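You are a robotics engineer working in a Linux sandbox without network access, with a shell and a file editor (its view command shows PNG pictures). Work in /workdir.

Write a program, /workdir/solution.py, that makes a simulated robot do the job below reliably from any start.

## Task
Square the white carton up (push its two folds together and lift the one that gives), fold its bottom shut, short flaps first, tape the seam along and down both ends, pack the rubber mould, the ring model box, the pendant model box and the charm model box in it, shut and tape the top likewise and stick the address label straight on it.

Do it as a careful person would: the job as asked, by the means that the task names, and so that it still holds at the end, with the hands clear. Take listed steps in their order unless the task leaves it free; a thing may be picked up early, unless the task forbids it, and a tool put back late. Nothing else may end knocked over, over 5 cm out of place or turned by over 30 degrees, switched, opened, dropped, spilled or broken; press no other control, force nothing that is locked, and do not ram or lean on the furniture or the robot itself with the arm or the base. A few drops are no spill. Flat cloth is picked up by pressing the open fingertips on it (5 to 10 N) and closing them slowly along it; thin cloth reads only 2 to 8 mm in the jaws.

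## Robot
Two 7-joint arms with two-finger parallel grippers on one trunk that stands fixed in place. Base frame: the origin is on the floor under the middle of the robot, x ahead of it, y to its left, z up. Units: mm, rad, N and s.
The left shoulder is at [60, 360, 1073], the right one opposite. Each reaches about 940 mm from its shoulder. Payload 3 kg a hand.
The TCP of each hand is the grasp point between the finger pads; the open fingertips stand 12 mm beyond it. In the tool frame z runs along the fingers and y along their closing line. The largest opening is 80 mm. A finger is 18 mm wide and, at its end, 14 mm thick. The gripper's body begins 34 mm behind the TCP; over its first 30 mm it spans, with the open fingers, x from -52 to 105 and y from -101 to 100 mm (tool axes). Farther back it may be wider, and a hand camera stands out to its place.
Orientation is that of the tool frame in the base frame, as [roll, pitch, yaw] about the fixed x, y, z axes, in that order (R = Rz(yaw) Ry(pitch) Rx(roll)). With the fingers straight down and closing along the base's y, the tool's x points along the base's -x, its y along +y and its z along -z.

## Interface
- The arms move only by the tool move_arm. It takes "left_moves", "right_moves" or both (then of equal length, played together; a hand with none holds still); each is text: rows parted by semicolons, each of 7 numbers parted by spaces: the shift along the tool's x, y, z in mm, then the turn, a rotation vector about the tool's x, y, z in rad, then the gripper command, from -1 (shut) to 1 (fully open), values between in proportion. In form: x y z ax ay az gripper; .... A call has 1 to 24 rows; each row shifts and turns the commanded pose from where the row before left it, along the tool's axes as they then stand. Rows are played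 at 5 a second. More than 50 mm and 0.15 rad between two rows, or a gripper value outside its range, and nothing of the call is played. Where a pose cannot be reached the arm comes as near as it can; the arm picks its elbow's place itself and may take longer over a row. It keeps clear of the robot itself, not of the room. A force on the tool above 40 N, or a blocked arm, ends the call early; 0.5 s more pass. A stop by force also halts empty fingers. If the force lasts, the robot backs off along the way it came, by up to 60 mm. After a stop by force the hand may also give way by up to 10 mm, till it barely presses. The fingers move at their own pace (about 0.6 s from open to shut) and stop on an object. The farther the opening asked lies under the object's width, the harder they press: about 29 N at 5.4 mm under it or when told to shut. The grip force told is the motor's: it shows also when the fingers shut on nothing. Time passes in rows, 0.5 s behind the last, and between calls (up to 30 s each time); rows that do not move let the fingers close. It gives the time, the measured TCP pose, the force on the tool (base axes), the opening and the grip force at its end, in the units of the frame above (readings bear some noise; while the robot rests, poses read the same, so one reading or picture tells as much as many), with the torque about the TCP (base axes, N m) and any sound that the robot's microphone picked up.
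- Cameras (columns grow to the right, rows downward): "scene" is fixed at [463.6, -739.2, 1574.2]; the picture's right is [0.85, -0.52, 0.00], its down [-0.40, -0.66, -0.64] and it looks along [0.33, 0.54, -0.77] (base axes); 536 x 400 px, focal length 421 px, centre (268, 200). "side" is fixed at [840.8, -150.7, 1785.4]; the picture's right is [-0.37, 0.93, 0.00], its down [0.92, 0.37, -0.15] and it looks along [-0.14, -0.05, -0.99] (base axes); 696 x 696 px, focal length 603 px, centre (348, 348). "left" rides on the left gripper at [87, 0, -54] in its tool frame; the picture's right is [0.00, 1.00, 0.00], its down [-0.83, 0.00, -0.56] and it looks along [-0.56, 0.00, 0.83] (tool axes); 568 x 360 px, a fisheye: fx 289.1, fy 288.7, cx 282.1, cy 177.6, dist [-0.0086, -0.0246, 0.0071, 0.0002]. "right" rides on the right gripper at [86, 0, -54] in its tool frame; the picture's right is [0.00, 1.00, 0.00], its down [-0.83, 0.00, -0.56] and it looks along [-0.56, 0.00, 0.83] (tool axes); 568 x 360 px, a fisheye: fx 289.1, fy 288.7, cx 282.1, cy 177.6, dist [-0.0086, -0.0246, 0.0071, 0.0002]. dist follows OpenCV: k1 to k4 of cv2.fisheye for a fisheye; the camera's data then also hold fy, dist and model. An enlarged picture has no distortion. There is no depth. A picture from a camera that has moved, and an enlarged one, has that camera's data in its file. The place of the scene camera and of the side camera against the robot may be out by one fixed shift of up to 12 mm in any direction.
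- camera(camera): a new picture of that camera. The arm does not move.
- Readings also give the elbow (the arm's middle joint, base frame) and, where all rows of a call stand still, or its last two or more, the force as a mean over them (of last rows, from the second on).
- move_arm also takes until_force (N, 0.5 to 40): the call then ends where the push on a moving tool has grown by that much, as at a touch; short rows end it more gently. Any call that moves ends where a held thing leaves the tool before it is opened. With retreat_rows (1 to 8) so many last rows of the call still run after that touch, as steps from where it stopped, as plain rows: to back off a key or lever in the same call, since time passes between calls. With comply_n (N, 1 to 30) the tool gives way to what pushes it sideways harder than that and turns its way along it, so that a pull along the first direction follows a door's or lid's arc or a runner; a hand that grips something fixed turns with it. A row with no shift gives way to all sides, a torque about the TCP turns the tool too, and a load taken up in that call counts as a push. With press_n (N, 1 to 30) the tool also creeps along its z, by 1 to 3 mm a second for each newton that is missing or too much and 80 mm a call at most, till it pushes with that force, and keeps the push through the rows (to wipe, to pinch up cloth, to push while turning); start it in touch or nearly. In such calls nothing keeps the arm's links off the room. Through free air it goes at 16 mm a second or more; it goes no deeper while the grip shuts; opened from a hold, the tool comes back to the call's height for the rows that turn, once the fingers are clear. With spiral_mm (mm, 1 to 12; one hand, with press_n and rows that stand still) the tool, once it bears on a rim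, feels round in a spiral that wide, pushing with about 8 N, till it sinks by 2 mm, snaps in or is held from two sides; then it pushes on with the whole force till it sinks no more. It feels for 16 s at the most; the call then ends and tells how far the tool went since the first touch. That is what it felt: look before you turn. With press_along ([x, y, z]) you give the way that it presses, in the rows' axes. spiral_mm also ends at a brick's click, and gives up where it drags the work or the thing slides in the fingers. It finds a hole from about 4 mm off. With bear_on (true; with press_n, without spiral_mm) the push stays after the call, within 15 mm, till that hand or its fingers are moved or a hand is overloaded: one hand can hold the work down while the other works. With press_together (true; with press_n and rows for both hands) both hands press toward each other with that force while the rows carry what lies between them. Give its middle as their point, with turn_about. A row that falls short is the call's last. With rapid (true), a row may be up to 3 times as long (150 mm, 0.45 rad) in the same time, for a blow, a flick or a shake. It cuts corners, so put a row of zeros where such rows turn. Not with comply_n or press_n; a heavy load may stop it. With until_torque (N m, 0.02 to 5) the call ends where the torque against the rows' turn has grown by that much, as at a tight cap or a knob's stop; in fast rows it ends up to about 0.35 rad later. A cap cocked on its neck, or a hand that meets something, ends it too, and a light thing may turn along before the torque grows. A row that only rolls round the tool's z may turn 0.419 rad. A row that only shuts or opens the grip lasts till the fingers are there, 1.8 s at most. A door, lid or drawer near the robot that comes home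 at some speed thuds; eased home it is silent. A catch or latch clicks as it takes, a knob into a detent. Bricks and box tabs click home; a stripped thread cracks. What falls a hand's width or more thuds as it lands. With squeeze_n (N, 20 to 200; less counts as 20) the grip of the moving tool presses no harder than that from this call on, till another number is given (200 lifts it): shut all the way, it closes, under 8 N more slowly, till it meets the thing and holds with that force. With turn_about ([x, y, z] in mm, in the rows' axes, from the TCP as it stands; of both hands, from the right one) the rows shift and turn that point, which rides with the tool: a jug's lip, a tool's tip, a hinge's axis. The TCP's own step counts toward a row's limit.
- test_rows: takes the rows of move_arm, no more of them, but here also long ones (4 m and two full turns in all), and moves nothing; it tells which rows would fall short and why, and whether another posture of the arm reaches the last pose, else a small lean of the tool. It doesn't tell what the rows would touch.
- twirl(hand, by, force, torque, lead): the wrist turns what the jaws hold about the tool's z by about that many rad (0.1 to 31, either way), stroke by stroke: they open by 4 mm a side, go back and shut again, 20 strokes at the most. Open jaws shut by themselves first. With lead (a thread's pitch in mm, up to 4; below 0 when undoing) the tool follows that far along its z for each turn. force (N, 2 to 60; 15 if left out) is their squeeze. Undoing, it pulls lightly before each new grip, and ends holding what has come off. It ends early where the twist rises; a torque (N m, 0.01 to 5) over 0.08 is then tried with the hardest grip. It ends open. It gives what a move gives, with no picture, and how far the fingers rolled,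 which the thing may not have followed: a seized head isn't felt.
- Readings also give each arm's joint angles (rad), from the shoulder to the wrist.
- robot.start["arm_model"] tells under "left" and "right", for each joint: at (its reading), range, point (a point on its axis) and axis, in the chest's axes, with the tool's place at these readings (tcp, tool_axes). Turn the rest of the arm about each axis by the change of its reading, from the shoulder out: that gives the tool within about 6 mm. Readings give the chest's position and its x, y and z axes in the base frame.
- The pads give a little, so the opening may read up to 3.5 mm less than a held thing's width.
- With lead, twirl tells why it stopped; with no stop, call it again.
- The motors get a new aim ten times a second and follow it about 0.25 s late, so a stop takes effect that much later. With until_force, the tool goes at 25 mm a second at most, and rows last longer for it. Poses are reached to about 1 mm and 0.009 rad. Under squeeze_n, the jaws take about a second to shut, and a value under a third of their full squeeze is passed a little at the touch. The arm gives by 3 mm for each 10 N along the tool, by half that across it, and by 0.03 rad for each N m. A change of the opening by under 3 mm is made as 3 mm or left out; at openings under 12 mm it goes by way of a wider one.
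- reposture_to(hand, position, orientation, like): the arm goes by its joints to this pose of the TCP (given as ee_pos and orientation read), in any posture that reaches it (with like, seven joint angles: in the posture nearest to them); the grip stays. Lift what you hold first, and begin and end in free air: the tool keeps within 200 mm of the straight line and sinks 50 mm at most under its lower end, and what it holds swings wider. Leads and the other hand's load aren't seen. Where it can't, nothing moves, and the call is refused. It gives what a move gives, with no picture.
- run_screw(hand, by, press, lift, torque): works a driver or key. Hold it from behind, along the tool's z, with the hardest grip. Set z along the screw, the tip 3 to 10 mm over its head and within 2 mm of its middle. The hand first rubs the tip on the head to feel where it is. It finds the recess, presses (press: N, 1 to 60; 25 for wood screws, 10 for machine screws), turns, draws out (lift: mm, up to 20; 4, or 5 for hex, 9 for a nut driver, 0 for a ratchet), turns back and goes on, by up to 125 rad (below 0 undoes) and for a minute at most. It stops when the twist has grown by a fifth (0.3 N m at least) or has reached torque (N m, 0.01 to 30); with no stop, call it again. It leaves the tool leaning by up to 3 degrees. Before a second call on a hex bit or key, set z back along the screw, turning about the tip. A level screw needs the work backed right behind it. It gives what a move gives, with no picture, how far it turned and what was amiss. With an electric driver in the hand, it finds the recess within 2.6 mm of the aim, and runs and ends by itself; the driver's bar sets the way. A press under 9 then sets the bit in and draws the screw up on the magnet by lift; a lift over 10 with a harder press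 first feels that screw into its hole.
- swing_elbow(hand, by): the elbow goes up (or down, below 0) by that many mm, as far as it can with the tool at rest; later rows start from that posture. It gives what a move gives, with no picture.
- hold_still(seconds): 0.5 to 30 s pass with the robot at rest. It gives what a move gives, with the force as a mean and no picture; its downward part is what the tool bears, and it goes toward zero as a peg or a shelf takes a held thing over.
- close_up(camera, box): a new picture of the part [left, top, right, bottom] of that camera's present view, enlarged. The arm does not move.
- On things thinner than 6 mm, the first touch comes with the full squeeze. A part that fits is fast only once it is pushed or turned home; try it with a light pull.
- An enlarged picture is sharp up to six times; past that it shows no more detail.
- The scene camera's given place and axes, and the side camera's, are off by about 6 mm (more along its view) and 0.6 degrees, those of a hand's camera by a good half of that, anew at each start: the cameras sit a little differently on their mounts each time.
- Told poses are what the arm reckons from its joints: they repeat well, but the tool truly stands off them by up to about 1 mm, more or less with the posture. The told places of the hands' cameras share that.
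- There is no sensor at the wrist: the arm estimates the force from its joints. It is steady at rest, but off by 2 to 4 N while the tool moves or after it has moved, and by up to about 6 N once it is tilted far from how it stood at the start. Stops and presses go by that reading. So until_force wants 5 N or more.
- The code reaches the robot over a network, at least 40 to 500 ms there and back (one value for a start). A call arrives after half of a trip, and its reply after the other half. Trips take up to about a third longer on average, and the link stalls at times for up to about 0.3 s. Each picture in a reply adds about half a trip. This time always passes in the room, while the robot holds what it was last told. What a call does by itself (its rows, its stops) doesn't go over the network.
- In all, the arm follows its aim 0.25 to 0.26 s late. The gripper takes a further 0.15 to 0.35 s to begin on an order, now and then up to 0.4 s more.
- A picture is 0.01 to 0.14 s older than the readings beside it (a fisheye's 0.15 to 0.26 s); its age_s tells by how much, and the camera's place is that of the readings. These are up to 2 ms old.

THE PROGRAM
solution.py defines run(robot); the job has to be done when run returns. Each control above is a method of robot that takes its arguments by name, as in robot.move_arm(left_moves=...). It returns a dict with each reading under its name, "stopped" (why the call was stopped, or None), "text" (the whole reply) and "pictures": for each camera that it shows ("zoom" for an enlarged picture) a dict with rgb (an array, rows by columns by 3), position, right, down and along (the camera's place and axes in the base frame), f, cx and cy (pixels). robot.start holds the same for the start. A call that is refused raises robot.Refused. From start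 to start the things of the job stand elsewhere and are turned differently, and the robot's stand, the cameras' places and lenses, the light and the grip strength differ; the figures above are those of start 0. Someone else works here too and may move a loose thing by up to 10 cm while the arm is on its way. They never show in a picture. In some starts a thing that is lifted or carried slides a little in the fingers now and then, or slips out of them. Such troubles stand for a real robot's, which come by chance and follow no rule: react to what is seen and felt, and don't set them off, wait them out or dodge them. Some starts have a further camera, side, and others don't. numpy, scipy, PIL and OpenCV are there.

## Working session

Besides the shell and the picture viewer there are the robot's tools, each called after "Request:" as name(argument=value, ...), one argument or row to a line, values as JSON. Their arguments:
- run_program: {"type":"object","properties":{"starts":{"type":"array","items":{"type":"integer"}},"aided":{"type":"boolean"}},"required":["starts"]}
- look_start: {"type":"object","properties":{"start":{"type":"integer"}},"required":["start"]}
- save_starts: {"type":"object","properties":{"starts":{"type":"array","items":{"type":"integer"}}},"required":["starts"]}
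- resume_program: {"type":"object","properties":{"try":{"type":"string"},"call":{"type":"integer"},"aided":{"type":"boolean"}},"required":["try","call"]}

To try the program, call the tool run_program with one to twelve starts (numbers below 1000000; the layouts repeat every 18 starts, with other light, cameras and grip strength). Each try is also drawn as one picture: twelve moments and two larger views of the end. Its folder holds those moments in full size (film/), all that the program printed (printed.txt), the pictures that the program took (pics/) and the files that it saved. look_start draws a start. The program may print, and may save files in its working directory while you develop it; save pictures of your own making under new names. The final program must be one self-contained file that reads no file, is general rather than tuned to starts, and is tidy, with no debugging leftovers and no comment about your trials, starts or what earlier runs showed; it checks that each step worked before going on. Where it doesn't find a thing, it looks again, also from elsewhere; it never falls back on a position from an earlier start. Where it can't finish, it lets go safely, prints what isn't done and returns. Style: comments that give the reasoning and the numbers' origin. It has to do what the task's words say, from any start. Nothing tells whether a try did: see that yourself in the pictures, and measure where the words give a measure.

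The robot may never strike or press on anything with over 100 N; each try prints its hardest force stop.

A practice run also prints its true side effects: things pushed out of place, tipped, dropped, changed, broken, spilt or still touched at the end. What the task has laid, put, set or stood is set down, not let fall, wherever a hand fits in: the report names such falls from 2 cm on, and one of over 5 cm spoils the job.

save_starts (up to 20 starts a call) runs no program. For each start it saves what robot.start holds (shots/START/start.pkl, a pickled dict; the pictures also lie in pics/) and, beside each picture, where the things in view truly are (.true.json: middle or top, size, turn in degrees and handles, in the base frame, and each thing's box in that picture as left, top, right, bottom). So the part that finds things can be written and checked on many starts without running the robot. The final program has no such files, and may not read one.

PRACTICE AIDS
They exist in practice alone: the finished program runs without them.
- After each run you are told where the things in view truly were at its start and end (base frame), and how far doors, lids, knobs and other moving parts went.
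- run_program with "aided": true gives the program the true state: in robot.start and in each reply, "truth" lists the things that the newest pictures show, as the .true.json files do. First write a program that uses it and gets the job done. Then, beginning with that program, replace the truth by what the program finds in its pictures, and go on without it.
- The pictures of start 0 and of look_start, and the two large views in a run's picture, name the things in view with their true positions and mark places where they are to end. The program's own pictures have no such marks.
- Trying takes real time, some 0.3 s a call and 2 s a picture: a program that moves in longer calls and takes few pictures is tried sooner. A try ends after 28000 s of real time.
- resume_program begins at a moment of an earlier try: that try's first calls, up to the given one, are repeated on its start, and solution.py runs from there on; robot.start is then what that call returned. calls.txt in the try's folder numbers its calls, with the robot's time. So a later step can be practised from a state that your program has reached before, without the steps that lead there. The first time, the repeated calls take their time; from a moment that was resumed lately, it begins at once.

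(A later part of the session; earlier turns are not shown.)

View /workdir/tmp/m.png

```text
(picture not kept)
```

```bash
cd /workdir && cat src/d_paths.py src/b_arm.py
```

```text
# ---------------------------------------------------------------- hand paths
# Each is given in the frame of the thing worked on, so that the same path serves to choose
# a place for the work and to do it. The squared carton's frame lies amid its walls, x along
# its length (away from the robot), y to the left, z up.

LENGTH, WIDTH, BOARD, FLAP = 210, 150, 3.5, 76      # inside; the wall creases are inside, too
LONG_CREASE, SHORT_CREASE = 48, 44.5                # the flaps' creases, from the walls' middle
RIM = LONG_CREASE + FLAP                            # the edge of an upright long flap
LID = LONG_CREASE + BOARD / 2                       # the outside of a shut end
OUTER = vec(LENGTH / 2 + BOARD, WIDTH / 2 + BOARD)  # the outside of the walls
FLAT = LENGTH + WIDTH + 1                           # fold to fold, as delivered
TIP = 12                                            # fingertips beyond the TCP
SIDE = {"left": 1, "right": -1}


def fingertips(point, toward, tilt):
    """A leaning hand whose lowest fingertip edge (the tips are 18 wide) is at a height."""
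    return Pose(point + 9 * abs(sin(tilt)) * Z, lean(toward, tilt)).back(TIP)


def before(grasp):
    """Short of a grasp, where the hand's camera sees the whole thing."""
    return grasp + 45 * grasp.R[:, 0] * (1, 1, 0) + 100 * Z


def dragging(height):
    """Ways to bear on the middle of the flat or shut carton. Only upright pads grip card."""
    return [fingertips(height * Z, toward, 0) for toward in (Y, X, -Y, -X)]


def pinching():
    """Ways to take the open carton by an upright long flap, 15 mm below its edge."""
    return [Pose(vec(0, side * (OUTER[1] - BOARD / 2), RIM - 15), lean(toward, 0))
            for toward in (X, -X) for side in (-1, 1)]


SLIDE = 80      # the carton slides along as it opens, which leaves both hands room at its ends
OPENING = (0, 2, 8, 8.3, 8.6, 9, 10, 12, 14, 16, 20, *range(24, 91, 6))


def squaring(hand, angle):
    """A hand on its fold of the carton opened by an angle (frame: under the flat carton's middle).

    The right fingers lean, so that the fold rides on them and can turn. The squeeze of
    10 mm (20 N) makes the carton open rather than lift, and is eased once it has. From
    54 degrees on the wall bears on the block on the left hand's back instead; that hand
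    rises a little faster than the wall, which would else wedge under it.
    """
    squeeze = np.interp(angle, [0, 2, 8, 9, 16, 40, 66, 90], [0, 3, 3, 10, 10, 3, 5, 3]) * X
    fold = (np.interp(angle, [20, 72], [0, SLIDE]) - FLAT / 2) * X
    wall = X * cos(angle) + Z * sin(angle)
    proud = BOARD * sin(angle) * X
    if hand == "right":
        foot = vec(LENGTH + 7, 0, np.interp(angle, [0, 2, 20, 60], [15, 10, 10, 13]))
        return Pose(fold + foot + WIDTH * wall + proud - squeeze, lean(-X, -15))
    R = lean(X, np.clip((angle - 50) / 4, 0, 10))
    if angle < 54:
        return Pose(fold + vec(-9, 0, np.interp(angle, [36, 42, 48], [15, 16, 20])) + squeeze, R)
    return Pose(fold + 8 * Z + 66 * wall - proud + squeeze - R @ vec(-46, 0, -38), R)


LYING = Pose(vec(SLIDE + (LENGTH - FLAT) / 2, 0, OUTER[1]), turn(X, 90))    # where squaring leaves it


def locking():
    """The left hand folds in the near short flap of the lying carton.

    The hand is nearly level, with the upper long flap between palm and camera, and turns
    toward the opening so that the palm stays off the wall's edge. Its fingertip's corner
    pushes 45 to 37 mm from the crease.
    """
    path = []
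    for angle in range(-20, 116, 9):
        R = turn(X, -90) @ lean(-turn(Z, np.clip(angle / 2 - 15, 0, 35)) @ X, -82)
        corner = vec(-OUTER[0], 20, SHORT_CREASE) + (45 - angle / 12) * vec(sin(angle), 0, cos(angle))
        path.append(Pose(corner - R @ vec(0, -14, TIP), R))
    return [path[0].back(15) + 170 * Y, path[0].back(15)] + path


def rolled(carton, axis, angle, shape):
    """A carton's pose turned about a level axis through it, and resting on the bench again."""
    turned = Pose(carton.p, turn(axis, angle) @ carton.R)
    return turned + ((carton @ shape)[..., 2].min() - (turned @ shape)[..., 2].min()) * Z


def rolling(hand, carton, axis, angle, shape, grasp):
    """One of two level hands that take the carton between them and roll its top away.

    axis points to the left hand, grasp is that hand's point on the carton. The cameras start
    underneath, as only then the wrists have half a turn to go. The hands rock on their
    fingertips by 6 degrees to keep camera and wrist off the bench. 4.5 mm of squeeze a
    side make 9 N. Gives approach, carry and retreat.
    """
    inward, point = -SIDE[hand] * axis, carton.R @ grasp
    point = point - (point @ axis) * (axis + inward)
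    grip = carton.inverse() @ Pose(carton.p + point, axes(inward, np.cross(Z, inward)))

    def hold(roll, lift, gap):
        rocked = grip @ Pose(0 * Z, turn(Y, 6 * cos(roll)))
        return (rolled(carton, axis, roll, shape) @ rocked).back(TIP) + (lift * Z - gap * inward)

    return ([hold(0, 130, 45), hold(0, 0, 25), hold(0, 0, -4.5)],
            [hold(roll, 14, -4.5) for roll in range(0, angle + 1, 10)] + [hold(angle, 1, -4.5)],
            [hold(angle, 1, 25), hold(angle, 130, 45)])


def creasing(end, start=0):
    """The right hand folds a short flap (end: 1 far, -1 near) in from some angle to past level.

    Pushed on its face, a flap would slide the light carton away; so the pads bear on its
    edge and drag that round. The right long flap stands between palm and camera, and the
    camera's stalk over it limits the depth.
    """
    def at(angle, above):
        crease = vec(end * (OUTER[0] - BOARD / 2), -32, SHORT_CREASE)
        return fingertips(crease + FLAP * vec(-end * sin(angle), 0, cos(angle)) + above * Z, Y, -8)

    arc = [at(a, np.interp(a, [0, 50], [-6, -2])) for a in np.linspace(start, 103, 24)]
    return [at(start, 125 - FLAP * cos(start)), at(start, 8)] + arc + [at(90, 125)]


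def holding_short_flaps(gap=0):
    """The open right hand keeps both short flaps down, leaving the left long flap room.

    It comes down astride the gap between their edges, and follows the higher edge inward.
    """
    return [fingertips(vec(x * gap, y, SHORT_CREASE + z), Y, -8)
            for x, y, z in ((0, -32, 190), (1, -32, 95), (1, -34, 48), (-1.5, -38, 20), (-2, -42, -14))]


def folding(hand, start=0):
    """A hand drags the edge of the long flap on its side round by the ends of its pads.

    It comes from outside and nudges the carton by 5 mm, so that the edge is sure to lie amid
    the pads. Then it presses by 7 mm, which makes 13 N. Past 45 degrees the lower rim of the
    fingertips takes over, on the flap's face. Gives approach, both halves of the fold, and
    the way back as the flap springs up.
    """
    inward = -SIDE[hand] * Y

    def flap(angle):
        return Z * cos(angle) + inward * sin(angle)

    def at(angle, beyond, short=0):
        crease = LONG_CREASE * Z + (5 - short - OUTER[1] + BOARD / 2) * inward
        rolled_on = np.interp(angle, [45, 90], [0, 1]) * Z - 9 * (flap(max(angle, 45)) - flap(45))
        return Pose(crease + (FLAP + 1 + beyond) * flap(angle) + rolled_on, lean(inward, 45)).back(TIP + 1)

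    return ([at(-30, 125), at(start, 40, 20), at(start, 0, 20), at(start, 0)],
            [at(*k) for k in np.linspace((start, -7), (40, -9), 10)], [at(a, -9) for a in range(45, 96, 5)],
            [at(a, -8) for a in range(90, 39, -10)] + [at(30, 45), at(-30, 125)])


def holding_long_flaps():
    """The left hand keeps both long flaps down at the near end, a finger on each."""
    return [fingertips(vec(-57, 0, LID + z), X, 35) for z in (150, 70, -5)]


def steadying():
    """The left hand gives way to the tape gun, then bears on the lid beside the seam."""
    return [fingertips(vec(-65, 0, LID + 70), X, 35), fingertips(vec(-60, 170, LID + 80), turn(Z, -40) @ X, 30)] + [
        fingertips(vec(-20, y, LID + z), -Y, 30) for y, z in ((130, 70), (55, 30), (55, 3))]


# The tape gun's frame lies at its roller, x from handle to nose, y toward the blade.
GUN_GRIP = Pose(vec(-184, 33, 0), lean(X, 0))       # the handle, as near the roller as it goes
ROLLER = 12


def gun_at(x, z, swing):
    """The hand with the roller over the seam, the nose down, then swung toward the near end."""
    nose = -Z * cos(swing) - X * sin(swing)
    return Pose(vec(x, 0, LID + z), np.column_stack([nose, np.cross(-Y, nose), -Y])) @ GUN_GRIP


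def taping():
    """The gun's way in parts: to the far wall, up it and onto the lid, along the seam in two
    stretches, round the near corner, down the near wall, the cut, and away.

    On the far wall the gun pries the jaws apart at 6 N, so a deep and growing press keeps
    just that force. At the corners the roller eases off, lest it catch on the edges. For
    the cut the gun swings back till its blade meets the wall.
    """
    wall = OUTER[0] + ROLLER
    return [[gun_at(*k) for k in part] for part in (
        ((wall + 20, 110, 25), (wall + 15, 30, 38), (wall + 12, -55, 38)),
        ((wall - 13, -55, 38), (wall - 18, -8, 38), (wall - 12, 4, 36), (112, 12, 32), (100, 10, 25), (90, 9, 20)),
        ((40, 9, 15),),
        ((-20, 9, 0), (-100, 9, -15)),
        ((-108, 10, -18), (-117, 8, -42), (-wall, 0, -62), (-wall - 1, -10, -70)),
        ((1 - wall, -58, -70),),
        [(-wall - out, -58, swing) for out, swing in ((1, -45), (1, -41), (1, -38), (2, -35), (5, -34), (8, -34))],
        ((-wall - 25, -58, -35), (-wall - 25, 70, -20)))]


# The hand fits into the carton only at its middle, palm along it, and leaning so far that the
# camera tucks in under the wrist. Then it is 146 mm wide, with the TCP 21 mm from a long wall.
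# Any deeper than DEEPEST the wrist would wedge against the other long flap.
STOOP, INSET, DEEPEST = 32, 21, -4
FLOOR = BOARD / 2 - LONG_CREASE


def holds(name, to_pack):
    """The ways to take one of the goods, the roomiest for the jaws first.

    To pack it, the leaning hand takes it by its very top, so that it will clear the wall by
    5 mm. The flat mould is held so that it dips, as it would else not reach the floor.
    """
    size = np.ptp(GOODS[name].shape, (0, 1))
    ways = [(toward, abs(size @ toward) / 2) for toward in (X, -X, Y, -Y)]
    if to_pack:
        dip = 16 if size[2] < 25 else 2
        inset = INSET - 5 - size[2] * sin(dip)
        return [Pose((half - inset) * toward + (size + 3) * Z, lean(toward, STOOP - dip)) for toward, half in ways]
    return [Pose(k * (half - 12) * toward + (size - 5) * Z, lean(toward, 0))
            for pair in (ways[:2], ways[2:]) for k in (0, -1, 1) for toward, half in pair]


def packing(side, height):
    """The hand goes down along a long wall (1: left, -1: right) to a height over the floor.

    It sidesteps, so that load, camera and block each pass the flaps' edges with room to spare.
    """
    way = ((-7, RIM + 90), (-7, RIM + 45), (-7, RIM + 17), (5, RIM + 11), (5, RIM - 2), (-5, RIM - 45),
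           (-5, RIM - 68), (-3, RIM - 85), (-3, max(FLOOR + height, DEEPEST)))
    return [Pose(vec(0, side * (WIDTH / 2 - INSET + y), z), lean(side * Y, STOOP)) for y, z in way]


def holding_label(slope, above, ahead=0):
    """The left hand with the label's free end (label's frame; x away from that end).

    The first 38 mm stay straight in the jaws, sloping down to where the label bends.
    """
    R = axes(X * cos(slope) - Z * sin(slope), X * sin(slope) + Z * cos(slope))
    return Pose(vec(ahead - 19, 0, above), R).back(31)


def labelling():
    """The label's drooping end lands first and stays put while the rest comes down on the lid.
    Gives that way, and the way on which the jaws then slip off the glue."""
    return [[holding_label(*k) for k in part] for part in (
        ((30, 140, 15), (30, 70, 15), (30, 50, 15), (33, 35, 6), (38, 20, 0), (45, 4, -3)),
        ((45, 9, -18), (45, 11, -40)))]


def dabbing(x, tilt=0):
    """The right hand comes down onto the label; leaning, it leaves the left one room."""
    return [fingertips(vec(x + (z - 4) * sin(tilt), 0, z), -X, tilt) for z in (90, 4)]


# ---------------------------------------------------------------- the arms

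# The gripper as balls in its tool frame, from its stated outline: palm, the palm's corners,
# the block on its back, camera, guiding grip, wrist, and the fingers half open.
HAND_BALLS = np.array(
    [(0, y, -68, 32) for y in (-70, -35, 0, 35, 70)]
    + [(0, y, z, 19) for y in (-86, 86) for z in (-51, -88)]
    + [(-36, 0, -58, 24), (92, 0, -63, 21), (-42, 42, -135, 25)]
    + [(0, 0, z, 48) for z in (-125, -165, -205, -250)]
    + [(0, y, z, 10) for y in (-35, 35) for z in (2, -20)], float)
OPEN_HAND = np.vstack([HAND_BALLS[:-4], [(0, y * k, z, 10) for y, z in ((46, 4), (54, -20)) for k in (-1, 1)]])


class Arm:
    """Kinematics of one arm, for many postures at once.

    The robot follows rows with the least joint motion, so a path is only as good as the
    posture it starts in. This model plays paths through in advance to choose that posture.
    """

    def __init__(self, start, hand):
        model = start["arm_model"][hand]
        chest = Pose(start["chest position"], np.array(start["chest axes"]).T)
        self.zero = np.array(model["at"])
        self.low, self.high = np.array(model["range"]).T
        self.points = chest @ np.array(model["point"])
        self.axes = unit(np.array(model["axis"]) @ chest.R.T)
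        self.cross = np.array([np.cross(np.eye(3), axis) for axis in self.axes])
        tool_axes = Rotation.from_matrix(np.array(model["tool_axes"]).T).as_matrix()
        self.tool = chest @ Pose(model["tcp"], tool_axes)
        self.shoulder = self.points[1]
        self.side = np.sign(self.shoulder[1])

    def forward(self, q):
        """Tool place and axes, joint points and joint axes for postures q (n, 7)."""
        R, shift = np.tile(np.eye(3), (len(q), 1, 1)), np.zeros((len(q), 3))
        points, joint_axes = np.empty((2, len(q), 7, 3))
        for i, cross in enumerate(self.cross):
            points[:, i], joint_axes[:, i] = R @ self.points[i] + shift, R @ self.axes[i]
            a = (q[:, i] - self.zero[i])[:, None, None]
            R = R @ (np.eye(3) + np.sin(a) * cross + (1 - np.cos(a)) * (cross @ cross))
            shift = points[:, i] - R @ self.points[i]
        return R @ self.tool.p + shift, R @ self.tool.R, points, joint_axes

    def follow(self, q, p, R, steps, stops=True):
        """Moves postures to tool poses by damped least squares; gives them with their ease.

        Ease is the least room, in rad or the like, before anything limits the arm.
        With stops, a joint halts 0.1 rad short of its end and the others take over.
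        """
        free = np.ones(q.shape, bool)
        for _ in range(steps):
            at, turned, points, joint_axes = self.forward(q)
            # Metres and rad, with a rad of the tool counted as 0.3 m.
            error = np.hstack([(p - at) / 1000, 0.3 * rotvec(R @ turned.transpose(0, 2, 1))])
            J = np.dstack([np.cross(joint_axes, at[:, None] - points) / 1000, 0.3 * joint_axes])
            J *= free[:, :, None]
            square = J.transpose(0, 2, 1) @ J + 1e-5 * np.eye(6)
            change = (J @ np.linalg.solve(square, error[:, :, None]))[:, :, 0]
            q = q + change * 0.4 / np.maximum(np.abs(change).max(1, keepdims=True), 0.4)
            if stops:
                free &= (q > self.low + 0.1) & (q < self.high - 0.1)
                q = np.clip(q, self.low + 0.1, self.high - 0.1)
        elbow = points[:, 3] - self.shoulder
        room = np.column_stack([
            np.minimum(q - self.low, self.high - q),
            q[:, 3] - 0.6,                                        # the elbow is straight at 0.47
            8 * np.sqrt(np.linalg.eigvalsh(square)[:, 0]) - 0.1,  # singular postures
            (elbow[:, 2] + 170) / 300,                            # elbow near the table
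            (elbow[:, 1] * self.side + 240) / 300,                # elbow near the other arm
            np.where(norm(error) > 0.003, -1, 1)])
        return q, room.min(1)

    def balls(self, q, load=None):
        """Hand, load, wrist housing, forearm and upper arm as balls, for postures q.

        The housing reaches 125 mm along the sixth joint's axis, toward the other arm.
        """
        p, R, points, joint_axes = self.forward(q)
        held = HAND_BALLS if load is None else np.vstack([HAND_BALLS, load])
        housing = points[:, 5:6] - self.side * joint_axes[:, 5:6] * vec(-20, 30, 80)[:, None]
        links = np.hstack([np.linspace(points[:, 5], points[:, 3], 6, axis=1)[:, 1:],
                           np.linspace(points[:, 2], points[:, 1], 4, axis=1)])
        return np.hstack([carried(p, R, held), np.insert(housing, 3, 49, axis=2), np.insert(links, 3, 60, axis=2)])

    def play(self, q, p, R, blocks, work):
        """Plays paths (one for each posture) through; gives the least ease along each.

        A gap of 50 mm between forearm and room counts as much as a rad at a joint.
        work is a further obstacle, given in the frame of each path's start.
        """
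        ease = np.full(len(q), 1.0)
        for i in range(p.shape[1]):
            q, now = self.follow(q, p[:, i], R[:, i], 4)
            forearm = self.balls(q)[:, -12:-4]
            gap = clearance(forearm, blocks)
            forearm[..., :3] = (forearm[..., :3] - p[:, :1]) @ R[:, 0]
            gap = np.minimum(gap, clearance(forearm, work))
            ease = np.minimum(ease, np.minimum(now, gap / 50))
        return ease

    def postures(self, paths, blocks, tries, like=None, work=()):
        """For each of several equally long paths, the best starting posture and its ease."""
        seeds = np.random.default_rng(0).uniform(
            [-1.5, -0.8, -1.5, 1, -2.5, 0, -3.4], [1.5, 1.4, 1.5, 2.8, 2.5, 3, 1.9], (tries, 7))
        if like is not None:
            seeds[0] = like
        p = np.repeat([[pose.p for pose in path] for path in paths], tries, axis=0)
        R = np.repeat([[pose.R for pose in path] for path in paths], tries, axis=0)
        q = self.follow(np.tile(seeds, (len(paths), 1)), p[:, 0], R[:, 0], 18, False)[0]
        middle = (self.low + self.high) / 2
        q, ease = self.follow(middle + wrap(q - middle, 2 * np.pi), p[:, 0], R[:, 0], 4)
        fit = ease > 0
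        if fit.any():
            ease[fit] = self.play(q[fit], p[fit], R[fit], blocks, work)
        # Past 0.45 more ease buys nothing, so the shorter way there decides.
        score = ease if like is None else np.minimum(ease, 0.45) - 0.02 * norm(q - like)
        best = score.reshape(-1, tries).argmax(1) + tries * np.arange(len(paths))
        return q[best], ease[best]


class Rig:
    """The two arms, commanded by poses in the base frame."""

    def __init__(self, robot):
        self.robot = robot
        self.arms = {hand: Arm(robot.start, hand) for hand in HANDS}
        self.reading = robot.start
        # Rows count from the commanded pose, which under load is not the measured one.
        self.aim = {hand: self.pose(hand) for hand in HANDS}
        self.jaws = {hand: self.opening(hand) for hand in HANDS}
        self.load = {hand: None for hand in HANDS}
        self.room = {}
        self.sounds = []

    def pose(self, hand):
        R = Rotation.from_euler("xyz", self.reading[hand + "_orientation"]).as_matrix()
        return Pose(self.reading[hand + "_ee_pos"], R)

    def force(self, hand):
        return vec(*self.reading[hand + "_force"])

    def opening(self, hand):
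        return self.reading[hand + "_opening"]

    def joints(self, hand):
        return vec(*self.reading[hand + "_joint angles"])

    def obstacles(self, *ignored):
        return [box for name, shape in self.room.items() if name not in ignored for box in shape]

    def note(self, reading):
        self.reading = reading
        if reading.get("heard"):
            self.sounds.append(str(reading["heard"]))

    def heard(self, sound):
        return any(sound in each for each in self.sounds)

    def row(self, hand, pose):
        change = self.aim[hand].inverse() @ pose
        self.aim[hand] = pose
        numbers = [*change.p, *rotvec(change.R), np.clip(self.jaws[hand] / 40 - 1, -1, 1)]
        return " ".join("%.4f" % number for number in numbers)

    def move(self, paths, step=40, angle=0.14, rest=0, **options):
        """Plays each hand's list of poses, together, at so many mm and rad a row.

        Tells whether a touch that was asked for (until_force) ended it.
        """
        fine = subdivide([[self.aim[hand]] + path for hand, path in paths.items()], step, angle)
        fine = [path[1:] + path[-1:] * rest for path in fine]
        for first in range(0, len(fine[0]), 24):
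            rows = {hand + "_moves": ";".join(self.row(hand, pose) for pose in path[first:first + 24])
                    for hand, path in zip(paths, fine)}
            self.note(self.robot.move_arm(**rows, **options))
            stop = self.reading["stopped"]
            short = [hand for hand in paths if hand + " hand out of" in self.reading["text"]]
            # A stop leaves both hands at their measured poses.
            for hand in (HANDS if stop else short):
                self.aim[hand] = self.pose(hand)
            if stop and "until_force" in options:
                return True
            if stop or short:
                raise Trouble(stop or "the %s arm did not reach its pose" % short[0])
        return False

    def go(self, hand, path, **options):
        return self.move({hand: path if isinstance(path, list) else [path]}, **options)

    def shift(self, hand, by, **options):
        return self.go(hand, self.aim[hand] + by, **options)

    def touch(self, hand, by, force=6):
        """Moves by at most so much, until the hand meets something; gives where it did."""
        if not self.shift(hand, by, step=3, until_force=force):
            raise Trouble("the %s hand did not feel what it went for" % hand)
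        return self.pose(hand)

    def bear(self, hand, force, along=-Z, most=20):
        """Presses on, by so many mm at most, till the push has grown by about that force; gives the shift.

        The arm gives 0.35 mm or more for each newton, so these steps don't overshoot.
        """
        start, idle = self.aim[hand].p, self.force(hand)
        while norm(self.aim[hand].p - start) < most:
            missing = force + (self.force(hand) - idle) @ along
            if missing < 0.2 * force:
                return self.aim[hand].p - start
            self.shift(hand, 0.35 * missing * along, step=2.5)
        raise Trouble("the %s hand found nothing to bear on" % hand)

    def grip(self, hand, opening, **options):
        if opening != self.jaws[hand]:
            self.jaws[hand] = opening
            self.shift(hand, 0, **options)

    def other_arm(self, hand):
        other = OTHER[hand]
        return self.arms[other].balls(self.joints(other)[None], self.load[other])

    def gaps(self, hand, q):
        """For postures q, the least room to spare; the robot wants 50 mm between its arms."""
        mine, theirs = self.arms[hand].balls(q, self.load[hand]), self.other_arm(hand)

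        def between(a, b):
            a, b = a[:, :, None], b[:, None]
            return (norm(a[..., :3] - b[..., :3]) - a[..., 3] - b[..., 3]).min((1, 2))

        return np.min([clearance(mine, self.obstacles()), between(mine, theirs) - 50,
                       between(mine[:, :-12], mine[:, -4:]) - 20], axis=0)

    def routes(self, hand, goal):
        """Joint paths to a posture, straight or by way of one other, best first."""
        arm, here = self.arms[hand], self.joints(hand)
        wanted = min(50, self.gaps(hand, np.array([here, goal])).min() - 5)
        spread = np.linspace(0, 0.9, 120)[:, None] * np.random.default_rng(0).normal(size=(120, 7))
        found = []
        for via in np.clip((here + goal) / 2 + spread, arm.low + 0.1, arm.high - 0.1):
            q = np.vstack([np.linspace(here, via, 16), np.linspace(via, goal, 16)])
            gap = self.gaps(hand, q).min()
            if gap >= wanted and via[3] > 0.7:
                yield [here, via, goal] if found else [here, goal]
            found.append((gap, via))
        gap, via = max(found, key=lambda each: each[0])
        if gap > min(15, wanted):
            yield [here, via, goal]

    def travel(self, hand, *paths):
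        """Goes through free air to the start of a path, in the posture that suits the path.

        Of several paths, the earlier the better, it takes one that comes easy; gives that path.
        """
        here = self.joints(hand)
        q, ease = self.arms[hand].postures(subdivide(paths, 50, 0.2), self.obstacles(),
                                           max(24, 96 // len(paths)), here)
        ease = np.minimum(ease, self.gaps(hand, q) / 100)
        if ease.max() <= 0:
            raise Trouble("the %s arm cannot reach its work" % hand)
        score = np.minimum(ease, 0.3) - 0.02 * norm(q - here) - np.linspace(0, 0.2, len(paths))
        best = np.where(ease > 0, score, -np.inf).argmax()
        self.assume(hand, q[best])
        self.go(hand, paths[best][0])
        return paths[best]

    def assume(self, hand, goal):
        for _ in range(4):
            for route in self.routes(hand, goal):
                # The robot plans long joint moves by itself, in wide swings; hops of at most
                # 0.8 rad go straight, so they stay on the route that was checked.
                hops = [q for a, b in zip(route, route[1:])
                        for q in np.linspace(a, b, int(np.abs(b - a).max() / 0.8) + 2)[1:]]
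                done = 0
                while done < len(hops) and self.hop(hand, hops[done]):
                    done += 1
                if done == len(hops):
                    return
                if done:
                    break
        raise Trouble("the %s arm found no free way" % hand)

    def hop(self, hand, q):
        p, R = self.arms[hand].forward(q[None])[:2]
        try:
            self.note(self.robot.reposture_to(
                hand=hand, position=p[0].tolist(), like=q.tolist(),
                orientation=Rotation.from_matrix(R[0]).as_euler("xyz").tolist()))
        except self.robot.Refused:
            return False
        self.aim[hand] = self.pose(hand)
        if self.reading["stopped"]:
            raise Trouble(self.reading["stopped"])
        return True

    def park(self, hand):
        """Takes a hand up and aside, out of the other's way and view."""
        aside = Pose(vec(420, self.arms[hand].side * 500 - 120, 1180), lean(X, 0))
        if norm(self.aim[hand].p - aside.p) > 10:
            self.travel(hand, [aside])
```

```bash
cd /workdir && cat src/a_geom.py src/e_eyes.py src/f_sites.py
```

```text
import cv2
import numpy as np
from scipy.ndimage import gaussian_filter1d
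from scipy.optimize import least_squares
from scipy.spatial.transform import Rotation
from scipy.special import expit, softmax

X, Y, Z = np.eye(3)
HANDS = ("left", "right")
OTHER = {"left": "right", "right": "left"}


class Trouble(Exception):
    """A step did not do what it should."""


# ---------------------------------------------------------------- geometry
# Lengths are in mm and angles in degrees; only joint angles are in rad.

def vec(*values):
    return np.array(values, float)


def sin(angle):
    return np.sin(np.radians(angle))


def cos(angle):
    return np.cos(np.radians(angle))


def norm(v):
    return np.linalg.norm(v, axis=-1)


def unit(v):
    return v / (norm(v)[..., None] + 1e-12)


def heading(v):
    return np.degrees(np.arctan2(v[1], v[0]))


def wrap(angle, period=360):
    return (angle + period / 2) % period - period / 2


def turn(axis, angle):
    return Rotation.from_rotvec(unit(axis) * np.radians(angle)).as_matrix()


def rotvec(R):
    return Rotation.from_matrix(R).as_rotvec()


def axes(z, y):
    """Tool axes with the fingers along z and their closing line along y."""
    return np.column_stack([np.cross(y, z), y, z])


def lean(toward, tilt):
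    """Fingers down, then tilted toward a level direction, closing across it.

    The hand camera trails; a negative tilt with the opposite direction puts it ahead.
    """
    return axes(toward * sin(tilt) - Z * cos(tilt), np.cross(Z, toward))


class Pose:
    """A frame. pose @ other composes it with a frame, or maps points out of it."""

    def __init__(self, p, R=np.eye(3)):
        self.p, self.R = np.asarray(p, float), R

    def __matmul__(self, other):
        if isinstance(other, Pose):
            return Pose(self @ other.p, self.R @ other.R)
        if isinstance(other, list):
            return [self @ each for each in other]
        return other @ self.R.T + self.p

    def __add__(self, shift):
        return Pose(self.p + shift, self.R)

    def back(self, distance):
        """The same pose drawn back along its own z."""
        return self + -distance * self.R[:, 2]

    def inverse(self):
        return Pose(-self.p @ self.R, self.R.T)

    def gap(self, other):
        """Distance (mm) and turn (rad) to another pose."""
        return vec(norm(other.p - self.p), norm(rotvec(self.R.T @ other.R)))

    def toward(self, other, share):
        part = Rotation.from_rotvec(share * rotvec(self.R.T @ other.R)).as_matrix()
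        return Pose(self.p + share * (other.p - self.p), self.R @ part)

    @property
    def yaw(self):
        return heading(self.R[:, 0])


def spot(x, y, z, yaw=0.0):
    """The frame of a thing that stands upright."""
    return Pose(vec(x, y, z), turn(Z, yaw))


def stacked(poses):
    return np.array([pose.p for pose in poses]), np.array([pose.R for pose in poses])


def subdivide(paths, step, angle):
    """Cuts paths of equal length into equally many steps of at most so many mm and rad."""
    fine = [path[:1] for path in paths]
    for i in range(1, len(paths[0])):
        count = int(max(max(path[i - 1].gap(path[i]) / (step, angle)) for path in paths)) + 1
        for path, out in zip(paths, fine):
            out += [path[i - 1].toward(path[i], (k + 1) / count) for k in range(count)]
    return fine


CORNERS = np.array([(x, y, z) for x in (0, 1) for y in (0, 1) for z in (0, 1)])
EDGES = np.array([(a, a | bit) for a in range(8) for bit in (1, 2, 4) if not a & bit])


def boxes(*spans):
    """A shape: the eight corners each of boxes given as x from, to, y from, to, z from, to."""
    return np.array([np.where(CORNERS, span[1::2], span[::2]) for span in spans], float)


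def brick(length, width, height):
    return boxes((-length / 2, length / 2, -width / 2, width / 2, 0, height))


def disc(radius):
    """A twelve-sided plate, as six strips across it."""
    return np.vstack([spot(0, 0, -1, yaw) @ brick(2 * radius, 0.536 * radius, 1) for yaw in range(0, 180, 30)])


def filled(shape):
    """A shape as balls (centre and radius) of no size, at most 35 mm apart."""
    points = []
    for corners in shape:
        sides = corners[[4, 2, 1]] - corners[0]
        shares = np.meshgrid(*[np.linspace(0, 1, int(side / 35) + 2) for side in norm(sides)])
        points.append(corners[0] + np.reshape(shares, (3, -1)).T @ sides)
    return np.insert(np.vstack(points), 3, 0, axis=1)


def clearance(balls, shape):
    """Least gap between balls (..., n, 4) and the boxes of a shape."""
    least = np.full(balls.shape[:-2], 1e3)
    for corners in shape:
        sides = corners[[4, 2, 1]] - corners[0]
        beyond = np.abs((balls[..., :3] - corners.mean(0)) @ unit(sides).T) - norm(sides) / 2
        away = norm(np.maximum(beyond, 0)) + np.minimum(beyond.max(-1), 0)
        least = np.minimum(least, (away - balls[..., 3]).min(-1, initial=1e3))
    return least


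def distances(points, shape):
    return clearance(np.insert(points, 3, 0, axis=-1)[..., None, :], shape)


def carried(p, R, balls):
    """Balls given in a frame, for each of several places (p, R) of that frame."""
    centres = balls[:, :3] @ np.swapaxes(R, -1, -2) + p[..., None, :]
    return np.concatenate([centres, np.broadcast_to(balls[:, 3:], centres.shape[:-1] + (1,))], -1)


# ---------------------------------------------------------------- finding things

class Thing:
    """What to look for: the colour and shape of a telling part, and the room the whole takes up."""

    def __init__(self, colour, shape, bulk=None, detail=None):
        self.colour, self.shape, self.bulk = colour, shape, shape if bulk is None else bulk
        self.detail = detail

    def locate(self, guess, pictures, rise):
        if self.detail is None:
            return locate(self.shape, guess, pictures, self.colour, rise=rise)
        return locate(np.vstack([self.shape, self.detail]), guess, pictures, None, rise=rise)


GOODS = {"rubber mould": Thing("green", brick(66, 48, 21)),
         "ring model box": Thing("red", brick(52, 52, 36)),
         "pendant model box": Thing("blue", brick(70, 48, 30)),
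         "charm model box": Thing("amber", brick(60, 45, 30))}
# The flat carton lies on its left part only. The gun is known by its handle (x toward its
# roll), the feeder by the label on it (x away from the label's free end).
THINGS = {"carton": Thing("white", boxes((-178, 30, -122, 122, 6, 7), (-80, 178, -123, 123, 11, 12),
                                          (-180, 180, -47, 47, 6, 8))),
          "gun": Thing("red", boxes((-64, 64, -10.5, 10.5, 14, 44)),
                       boxes((-66, 70, -12, 12, 0, 46), (66, 178, -30, 82, 0, 59), (150, 242, -48, 25, 0, 59)),
                       spot(121, 26.5, 55) @ disc(35.7)),
          "feeder": Thing("white", boxes((-57, 57, -38, 38, 74.5, 75)),
                          boxes((-33, 86, -61, 61, 0, 76), (-57, -33, -38, 38, 70, 76))),
          **GOODS}
LEAFLET = Pose(0 * Z, turn(Y, 30)) @ boxes((0, 3, -210, 210, 0, 300))      # an A3 sheet, leaning back
CAMERA = vec(86.5, 0, -54)      # in the tool frame; it looks 34 degrees past the fingers' direction
# Camera x, y, heading and angle from the vertical. They cover the arms' common reach, and their
# headings differ widely so that they also show how the cameras are mounted.
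SURVEY = {"left": ((430, 250, 0, 25), (460, -60, 60, 30), (480, 0, -15, 18), (600, 420, -80, 45)),
          "right": ((500, -240, 10, 22), (600, -200, -75, 35), (430, -520, 0, 25), (600, -580, 80, 45))}


def viewpoint(place, yaw, angle):
    R = lean(turn(Z, yaw) @ X, angle - 34)
    return Pose(place - R @ CAMERA, R)


def carton_shape(lower, upper, skew=90):
    """The opened carton: how far in the flaps of each end are, and the angle between its walls.

    The flaps are listed as far, left, near, right. Shut ones join, as tape hides their seam.
    """
    parts = []
    sides = 2 * [(LENGTH / 2, WIDTH / 2, SHORT_CREASE), (WIDTH / 2, LENGTH / 2, LONG_CREASE)]
    for k, (out, half, height) in enumerate(sides):
        side = spot(0, 0, 0, 90 * k)
        parts.append(side @ boxes((out, out + BOARD, -half, half, -height, height)))
        for end, angle in ((-1, lower[k]), (1, upper[k])):
            crease = side @ Pose(vec(out + BOARD / 2, 0, height), turn(Y, -angle))
            parts.append(crease @ brick(BOARD, 2 * half - 4, FLAP + (angle == 90)) * (1, 1, end))
    return np.vstack(parts) @ np.array([X, vec(cos(skew), sin(skew), 0), Z])


class Eyes:
    """The hand cameras and what they have found; keeps the rig's picture of the room up to date."""

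    def __init__(self, rig):
        self.rig = rig
        self.mounts, self.bench_colour, self.places = {}, {}, {}
        self.top = self.front = self.right = self.left = None
        self.lower = self.upper = self.skew = None      # of the carton, once it is opened

    def shoot(self, hand):
        rig = self.rig
        picture = Picture(rig.robot.camera(camera=hand)["pictures"][hand], hand)
        jaw = rig.opening(hand) / 2
        finger = boxes((-11, 11, jaw - 2, jaw + 19, -34, 13), (-14, 16, jaw - 3, jaw + 35, -34, -12),
                       (-30, 33, 0, 100, -45, -31))
        picture.hide(rig.pose(hand) @ np.vstack([finger, finger * (1, -1, 1)]))
        if rig.load[hand] is not None:
            picture.hide(rig.pose(hand) @ (1.15 * rig.load[hand][None, :, :3]))
        picture.hide(np.array([ball[:3] + 0.9 * ball[3] * (2 * CORNERS - 1) @ picture.pose.R.T
                               for ball in rig.other_arm(hand)[0]
                               if (picture.pose.inverse() @ ball[:3])[2] > ball[3]]).reshape(-1, 8, 3))
        if self.mounts:
            picture.pose = picture.told @ self.mounts[hand]
            picture.sort_colours(self.bench_colour[hand])
        return picture

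    def look(self, hand, target, yaw, distance=360, angle=35):
        """A picture of a point, from as near that heading as the arm comes with ease."""
        views = []
        for aside in (0, -20, 20, -45, 45, -75, 75):
            for slant in (angle, angle - 15, angle + 10):
                ray = turn(Z, yaw + aside) @ vec(sin(slant), 0, -cos(slant))
                # The fingers hide the far side of the picture, so the camera aims beyond the point.
                views.append([viewpoint(target - distance * ray, yaw + aside, slant + 8)])
        self.rig.travel(hand, *views)
        return self.shoot(hand)

    def look_round(self, hand):
        pictures = []
        for x, y, yaw, angle in SURVEY[hand]:
            self.rig.travel(hand, [viewpoint(vec(x, y, 1180), yaw, angle)])
            pictures.append(self.shoot(hand))
        return pictures

    def survey(self):
        """Calibrates the cameras and finds the bench and all on it."""
        rig = self.rig
        lowest = min(rig.pose(hand).p[2] for hand in HANDS)
        rig.room["bench"] = boxes((200, 2000, -1500, 1500, 0, min(lowest, 980) - 40))
        rig.park("right")
        pictures = self.look_round("left") + self.look_round("right")
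        details = shared_details(pictures, lowest - 270)
        self.mounts, points = calibrate(pictures, *details)
        for hand in HANDS:
            pixels = np.vstack([p.rgb[p.seen > 0.99] for p in pictures if p.hand == hand]).astype(float)
            self.bench_colour[hand] = np.median(pixels[pixels[:, 0] > 1.4 * pixels[:, 2]], axis=0)
        for picture in pictures:
            picture.pose = picture.told @ self.mounts[picture.hand]
            picture.sort_colours(self.bench_colour[picture.hand])
        # The lowest details are those on the flat carton.
        self.top = np.percentile(points[:, 2], 5) - 10
        self.furnish(pictures, points, rise=8)
        seen = np.median([place.p[2] for place in self.places.values()]) - 1

        rig.travel("right", *[[Pose(p + 50 * Z, lean(X, 0)), Pose(p, lean(X, 0))]
                              for p in self.free_spots(vec(500, -400, 0), 50)[:30]])
        self.top = rig.touch("right", -75 * Z).p[2] - TIP - 0.5
        rig.shift("right", 120 * Z)
        self.mounts, points = calibrate(pictures, *details, rise=self.top - seen)
        for picture in pictures:
            picture.pose = picture.told @ self.mounts[picture.hand]
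        self.furnish(pictures, points)

    def furnish(self, pictures, points, rise=0):
        cells = plan(self.top, 2)
        bench = shown(pictures, cells, "bench") > 0.5
        self.front = cells[np.argmax(bench.sum(1) > 0.3 * bench.sum(1).max()), 0, 0]
        self.right, self.left = cells[0, bench.sum(0) > 0.4 * bench.sum(0).max(), 1][[0, -1]]
        # The benches on either side are not mapped; the arms keep above and off them.
        self.rig.room["bench"] = boxes((self.front, 2000, -1500, 1500, 0, self.top))
        self.rig.room["neighbours"] = boxes(*[
            (self.front + back, 2000, edge + side * aside, side * 1500, 0, self.top + height)
            for edge, side in ((self.left, 1), (self.right, -1))
            for back, aside, height in ((0, 30, 45), (300, 100, 280))])
        for name in THINGS:
            self.recognise(name, pictures, rise)
        self.find_leaflet(pictures, points)

    def find_leaflet(self, pictures, points):
        """Its print gives many details in one leaning plane; its outline then gives its ends."""
        points = points[(points[:, 1] < self.left) & (points[:, 1] > self.right) & (points[:, 0] > self.front)]
        points = points[distances(points, self.rig.obstacles("leaflet")) > 15]
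        votes = []
        for yaw in range(-45, 46):
            local = spot(0, 0, self.top, yaw).inverse() @ points
            foot = local[:, 0] - local[:, 2] * sin(30) / cos(30)
            for x in foot[::len(foot) // 40 + 1]:
                along = local[np.abs(foot - x) < 4, 1]
                votes.append((len(along), x, np.percentile(along, [5, 95]).mean(), yaw))
        if votes:
            _, x, y, yaw = max(votes)
            guess = spot(0, 0, self.top, yaw) @ spot(x, y, 0)
            self.rig.room["leaflet"] = locate(LEAFLET, guess, pictures, "white", 40)[0] @ LEAFLET

    def recognise(self, name, pictures, rise=0):
        """Finds a thing in these pictures, where it was or else anywhere; gives its pose or None."""
        if name == "carton" and self.skew:
            return self.measure_carton(pictures)
        thing = THINGS[name]

        def guesses():
            if name in self.places:
                yield spot(*self.places[name].p[:2], self.top, self.places[name].yaw)
            for guess in search(thing.shape, pictures, thing.colour, self.top, self.rig.obstacles(name)):
                yield self.facing(name, guess, pictures)
                if name in GOODS:
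                    yield guess @ spot(0, 0, 0, 70)

        place = best_fit((thing.locate(guess, pictures, rise) for guess in guesses()), 0.55)
        return place and self.place(name, place)

    def place(self, name, pose):
        opened = name == "carton" and self.skew
        bulk = carton_shape(self.lower, self.upper, self.skew) if opened else THINGS[name].bulk
        self.places[name], self.rig.room[name] = pose, pose @ bulk
        return pose

    def measure_carton(self, pictures):
        """Fits the opened carton's pose, skew and upper flaps, from where it was or near there."""
        was = self.places["carton"]

        def pose(numbers):
            return Pose(was.p + vec(*numbers[:2], 0), turn(Z, numbers[2]) @ was.R)

        def model(numbers):
            return pose(numbers) @ carton_shape(self.lower, numbers[4:], numbers[3])

        spread = vec(14, 14, 4, 6, *np.where(self.upper == 90, 0, 14))
        shifts = sorted(np.mgrid[-90:91:45, -90:91:45].reshape(2, -1).T, key=norm)
        numbers = best_fit((fit(model, vec(*shift, 0, self.skew, *self.upper), spread, pictures)
                            for shift in shifts), 0.65)
        if numbers is not None:
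            self.skew, self.upper = numbers[3], numbers[4:]
            return self.place("carton", pose(numbers))

    @staticmethod
    def facing(name, guess, pictures):
        """Settles which way round an oblong lies."""
        def evidence(pose):
            if name == "gun":
                return shown(pictures, pose @ boxes((100, 145, 5, 45, 50, 58)), "red", "amber").mean()
            if name == "feeder":
                return shown(pictures, pose @ boxes((65, 78, -45, 45, 74, 75)), "dark").mean()
            return pose.R[:, 0] @ vec(0.3, -1, 0)

        return max(guess, guess @ spot(0, 0, 0, 180), key=evidence)

    def find(self, name, hand, pictures):
        """Like recognise, but looks again, and then from all round, if the thing isn't seen."""
        place = self.recognise(name, pictures) if pictures else None
        if not place and name in self.places:
            place = self.recognise(name, [self.look(hand, self.places[name].p, 0, 420, 25)])
        place = place or self.recognise(name, self.look_round(hand))
        if not place:
            raise Trouble("the %s was not found" % name)
        return place

    def free_spots(self, near, margin, swept=()):
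        """Points on the bench with so much room round them, the nearest first."""
        points = plan(self.top, 16).reshape(-1, 3)
        points = points[(points[:, 0] > self.front + margin) & (points[:, 1] > self.right + margin)
                        & (points[:, 1] < self.left - margin)]
        room = distances(points, self.rig.obstacles("bench"))
        for ball in swept:
            if ball[2] - ball[3] < self.top + 50:
                room = np.minimum(room, norm(points[:, :2] - ball[:2]) - ball[3])
        return sorted(points[room > margin], key=lambda p: norm((p - near)[:2]))


# ---------------------------------------------------------------- choosing where to work

OPEN, SHUT = np.zeros(4), np.full(4, 90.0)
# The two rolls. Their grasps are high enough for the cameras, which reach down by 100 mm.
STANDING_UP = (-X, 90, carton_shape(OPEN, OPEN), vec(-OUTER[0], 52, 10))
TURNING_OVER = (Y, 180, carton_shape(OPEN, SHUT), vec(0, OUTER[1], -10))
HANDLE = Pose(vec(44.5, 0, 29), lean(X, 0))     # the hand on the lying gun
GUN_LOAD = filled(HANDLE.inverse() @ THINGS["gun"].bulk)
LABEL = spot(0, 33, LID)        # along the carton, wholly on one long flap, as the leaflet shows
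FIXED = ["leaflet", "feeder", "gun"]


def sparse(path):
    """A path without the poses that lie close behind another."""
    kept = path[:1]
    for pose in path[1:]:
        if max(pose.gap(kept[-1]) / (30, 0.15)) > 1 or pose is path[-1]:
            kept.append(pose)
    return subdivide([kept], 60, 0.25)[0]


class Work:
    """What the hands do with the carton in one place: paths in its frame, the hardest first.

    berth is the room that the goods have to leave round carton and hands.
    """

    def __init__(self, yaws, paths, load=None, berth=4):
        self.yaws, self.berth, self.paths = yaws, berth, [(hand, sparse(path)) for hand, path in paths]
        swept = [carried(*stacked(path), HAND_BALLS) for _, path in self.paths]
        if load is not None:
            swept.append(carried(*stacked(self.paths[0][1]), load))
        balls = np.vstack([each.reshape(-1, 4) for each in swept])
        self.balls = balls[np.unique(np.round(balls / 20), axis=0, return_index=True)[1]]


def erecting():
    return Work(range(-120, -69, 6),
                [(hand, sum(rolling(hand, LYING, *STANDING_UP), [])) for hand in HANDS] + [("left", LYING @ locking())]
                + [(hand, [squaring(hand, 0) + -12 * SIDE[hand] * X] + [squaring(hand, a) for a in OPENING])
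                   for hand in HANDS])


def sealing():
    return Work(range(-48, 31, 6),
                [("right", sum(taping(), [])), ("left", holding_long_flaps()), ("left", steadying()),
                 ("right", creasing(1) + creasing(-1) + holding_short_flaps())]
                + [(hand, sum(folding(hand)[:3], [])) for hand in HANDS], GUN_LOAD)


def turning_over():
    return Work(range(-36, 25, 6), [(hand, sum(rolling(hand, spot(0, 0, 0), *TURNING_OVER), []))
                                    for hand in HANDS])


def filling():
    return Work(range(-48, -11, 6), [("right", packing(side, 0)) for side in (-1, 1)], berth=70)


def addressing():
    return Work(range(-96, 1, 12), [("left", LABEL @ sum(labelling(), [])),
                                    ("right", LABEL @ (dabbing(40, 30) + dabbing(-48)))])


class Planner:
    """Chooses places for the carton that leave the arms ease and the other things alone."""

    def __init__(self, rig, eyes):
        self.rig, self.eyes = rig, eyes

    def gaps(self, poses, balls, names):
        """For balls carried to each of several upright poses, the gap to each of some things."""
        gaps, (p, R) = [np.full(len(poses), 1e3)], stacked(poses)
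        for shape in [self.rig.room[name] for name in names if name in self.rig.room]:
            low = (poses[0] @ balls[:, :3])[:, 2] - balls[:, 3] < shape[..., 2].max() + 25
            gaps.append(np.concatenate([clearance(carried(p[i:i + 50], R[i:i + 50], balls[low]), shape)
                                        for i in range(0, len(p), 50)]))
        return np.array(gaps)

    def footing(self, poses):
        """How far the middle two thirds of the carton's outline keep from the bench's edge."""
        return carried(*stacked(poses), filled(brick(170, 100, 1)))[..., 0].min(1) - self.eyes.front

    def site(self, start, shape, work, stuck):
        """The best pose for some work. 25 mm of room count as much as 0.25 of ease; more is no use."""
        sites = [start] + [spot(x, y, start.p[2], yaw) for x in np.arange(self.eyes.front + 70, 800, 15)
                           for y in range(-460, 41, 20) for yaw in work.yaws]
        balls = np.vstack([filled(shape), work.balls])
        room = np.vstack([self.gaps(sites, balls, FIXED), self.gaps(sites, balls, stuck) - work.berth,
                          self.footing(sites) - 10]).min(0).clip(None, 25) / 100
        # Each of the goods in the way would have to be moved first, and so would the carton.
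        cost = 0.06 * (self.gaps(sites, balls, GOODS) < work.berth).sum(0) + np.array(
            [0.04 * (site is not start) + start.gap(site) @ (1e-4, 1e-2) for site in sites])
        order = [i for i in np.argsort(cost - room) if room[i] > 0]
        score = np.full(len(sites), -np.inf)
        for first in range(0, len(order), 150):
            batch = np.array(order[first:first + 150])
            ease = room[batch]
            for hand, path in work.paths:
                hopeful = (ease > 0) & (ease - cost[batch] > score.max() + 0.01)
                batch, ease = batch[hopeful], ease[hopeful]
                if len(batch):
                    ease = np.minimum(ease, self.rig.arms[hand].postures(
                        [sites[i] @ path for i in batch], self.rig.obstacles("carton", *GOODS), 24,
                        work=path[0].inverse() @ shape)[1])
            score[batch] = np.where(ease > 0, ease - cost[batch], -np.inf)
        if score.max() == -np.inf:
            raise Trouble("the bench has no place with room and reach for the next step")
        self.last = score.max() + cost[score.argmax()], room[score.argmax()], cost[score.argmax()], len(order)
        return sites[score.argmax()]

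    def slide(self, start, goal, shape, stuck):
        """A way for the carton over the bench, straight or by way of one other pose."""
        balls, ways = filled(shape), []
        spread = np.linspace(0, 1, 80)[:, None] * np.random.default_rng(0).normal(size=(80, 3))
        for x, y, yaw in spread * (80, 80, 30):
            way = subdivide([[start, start.toward(goal, 0.5) @ spot(x, y, 0, yaw), goal]], 25, 0.14)[0]
            room = self.gaps(way[1:], balls, FIXED + stuck).min()
            hit = (self.gaps(way[1:], balls, GOODS).min(1) < 4).sum()
            ways.append((min(room, self.footing(way).min(), 15) - 8 * hit - 0.2 * len(way), way))
        return max(ways, key=lambda each: each[0])[1]
```

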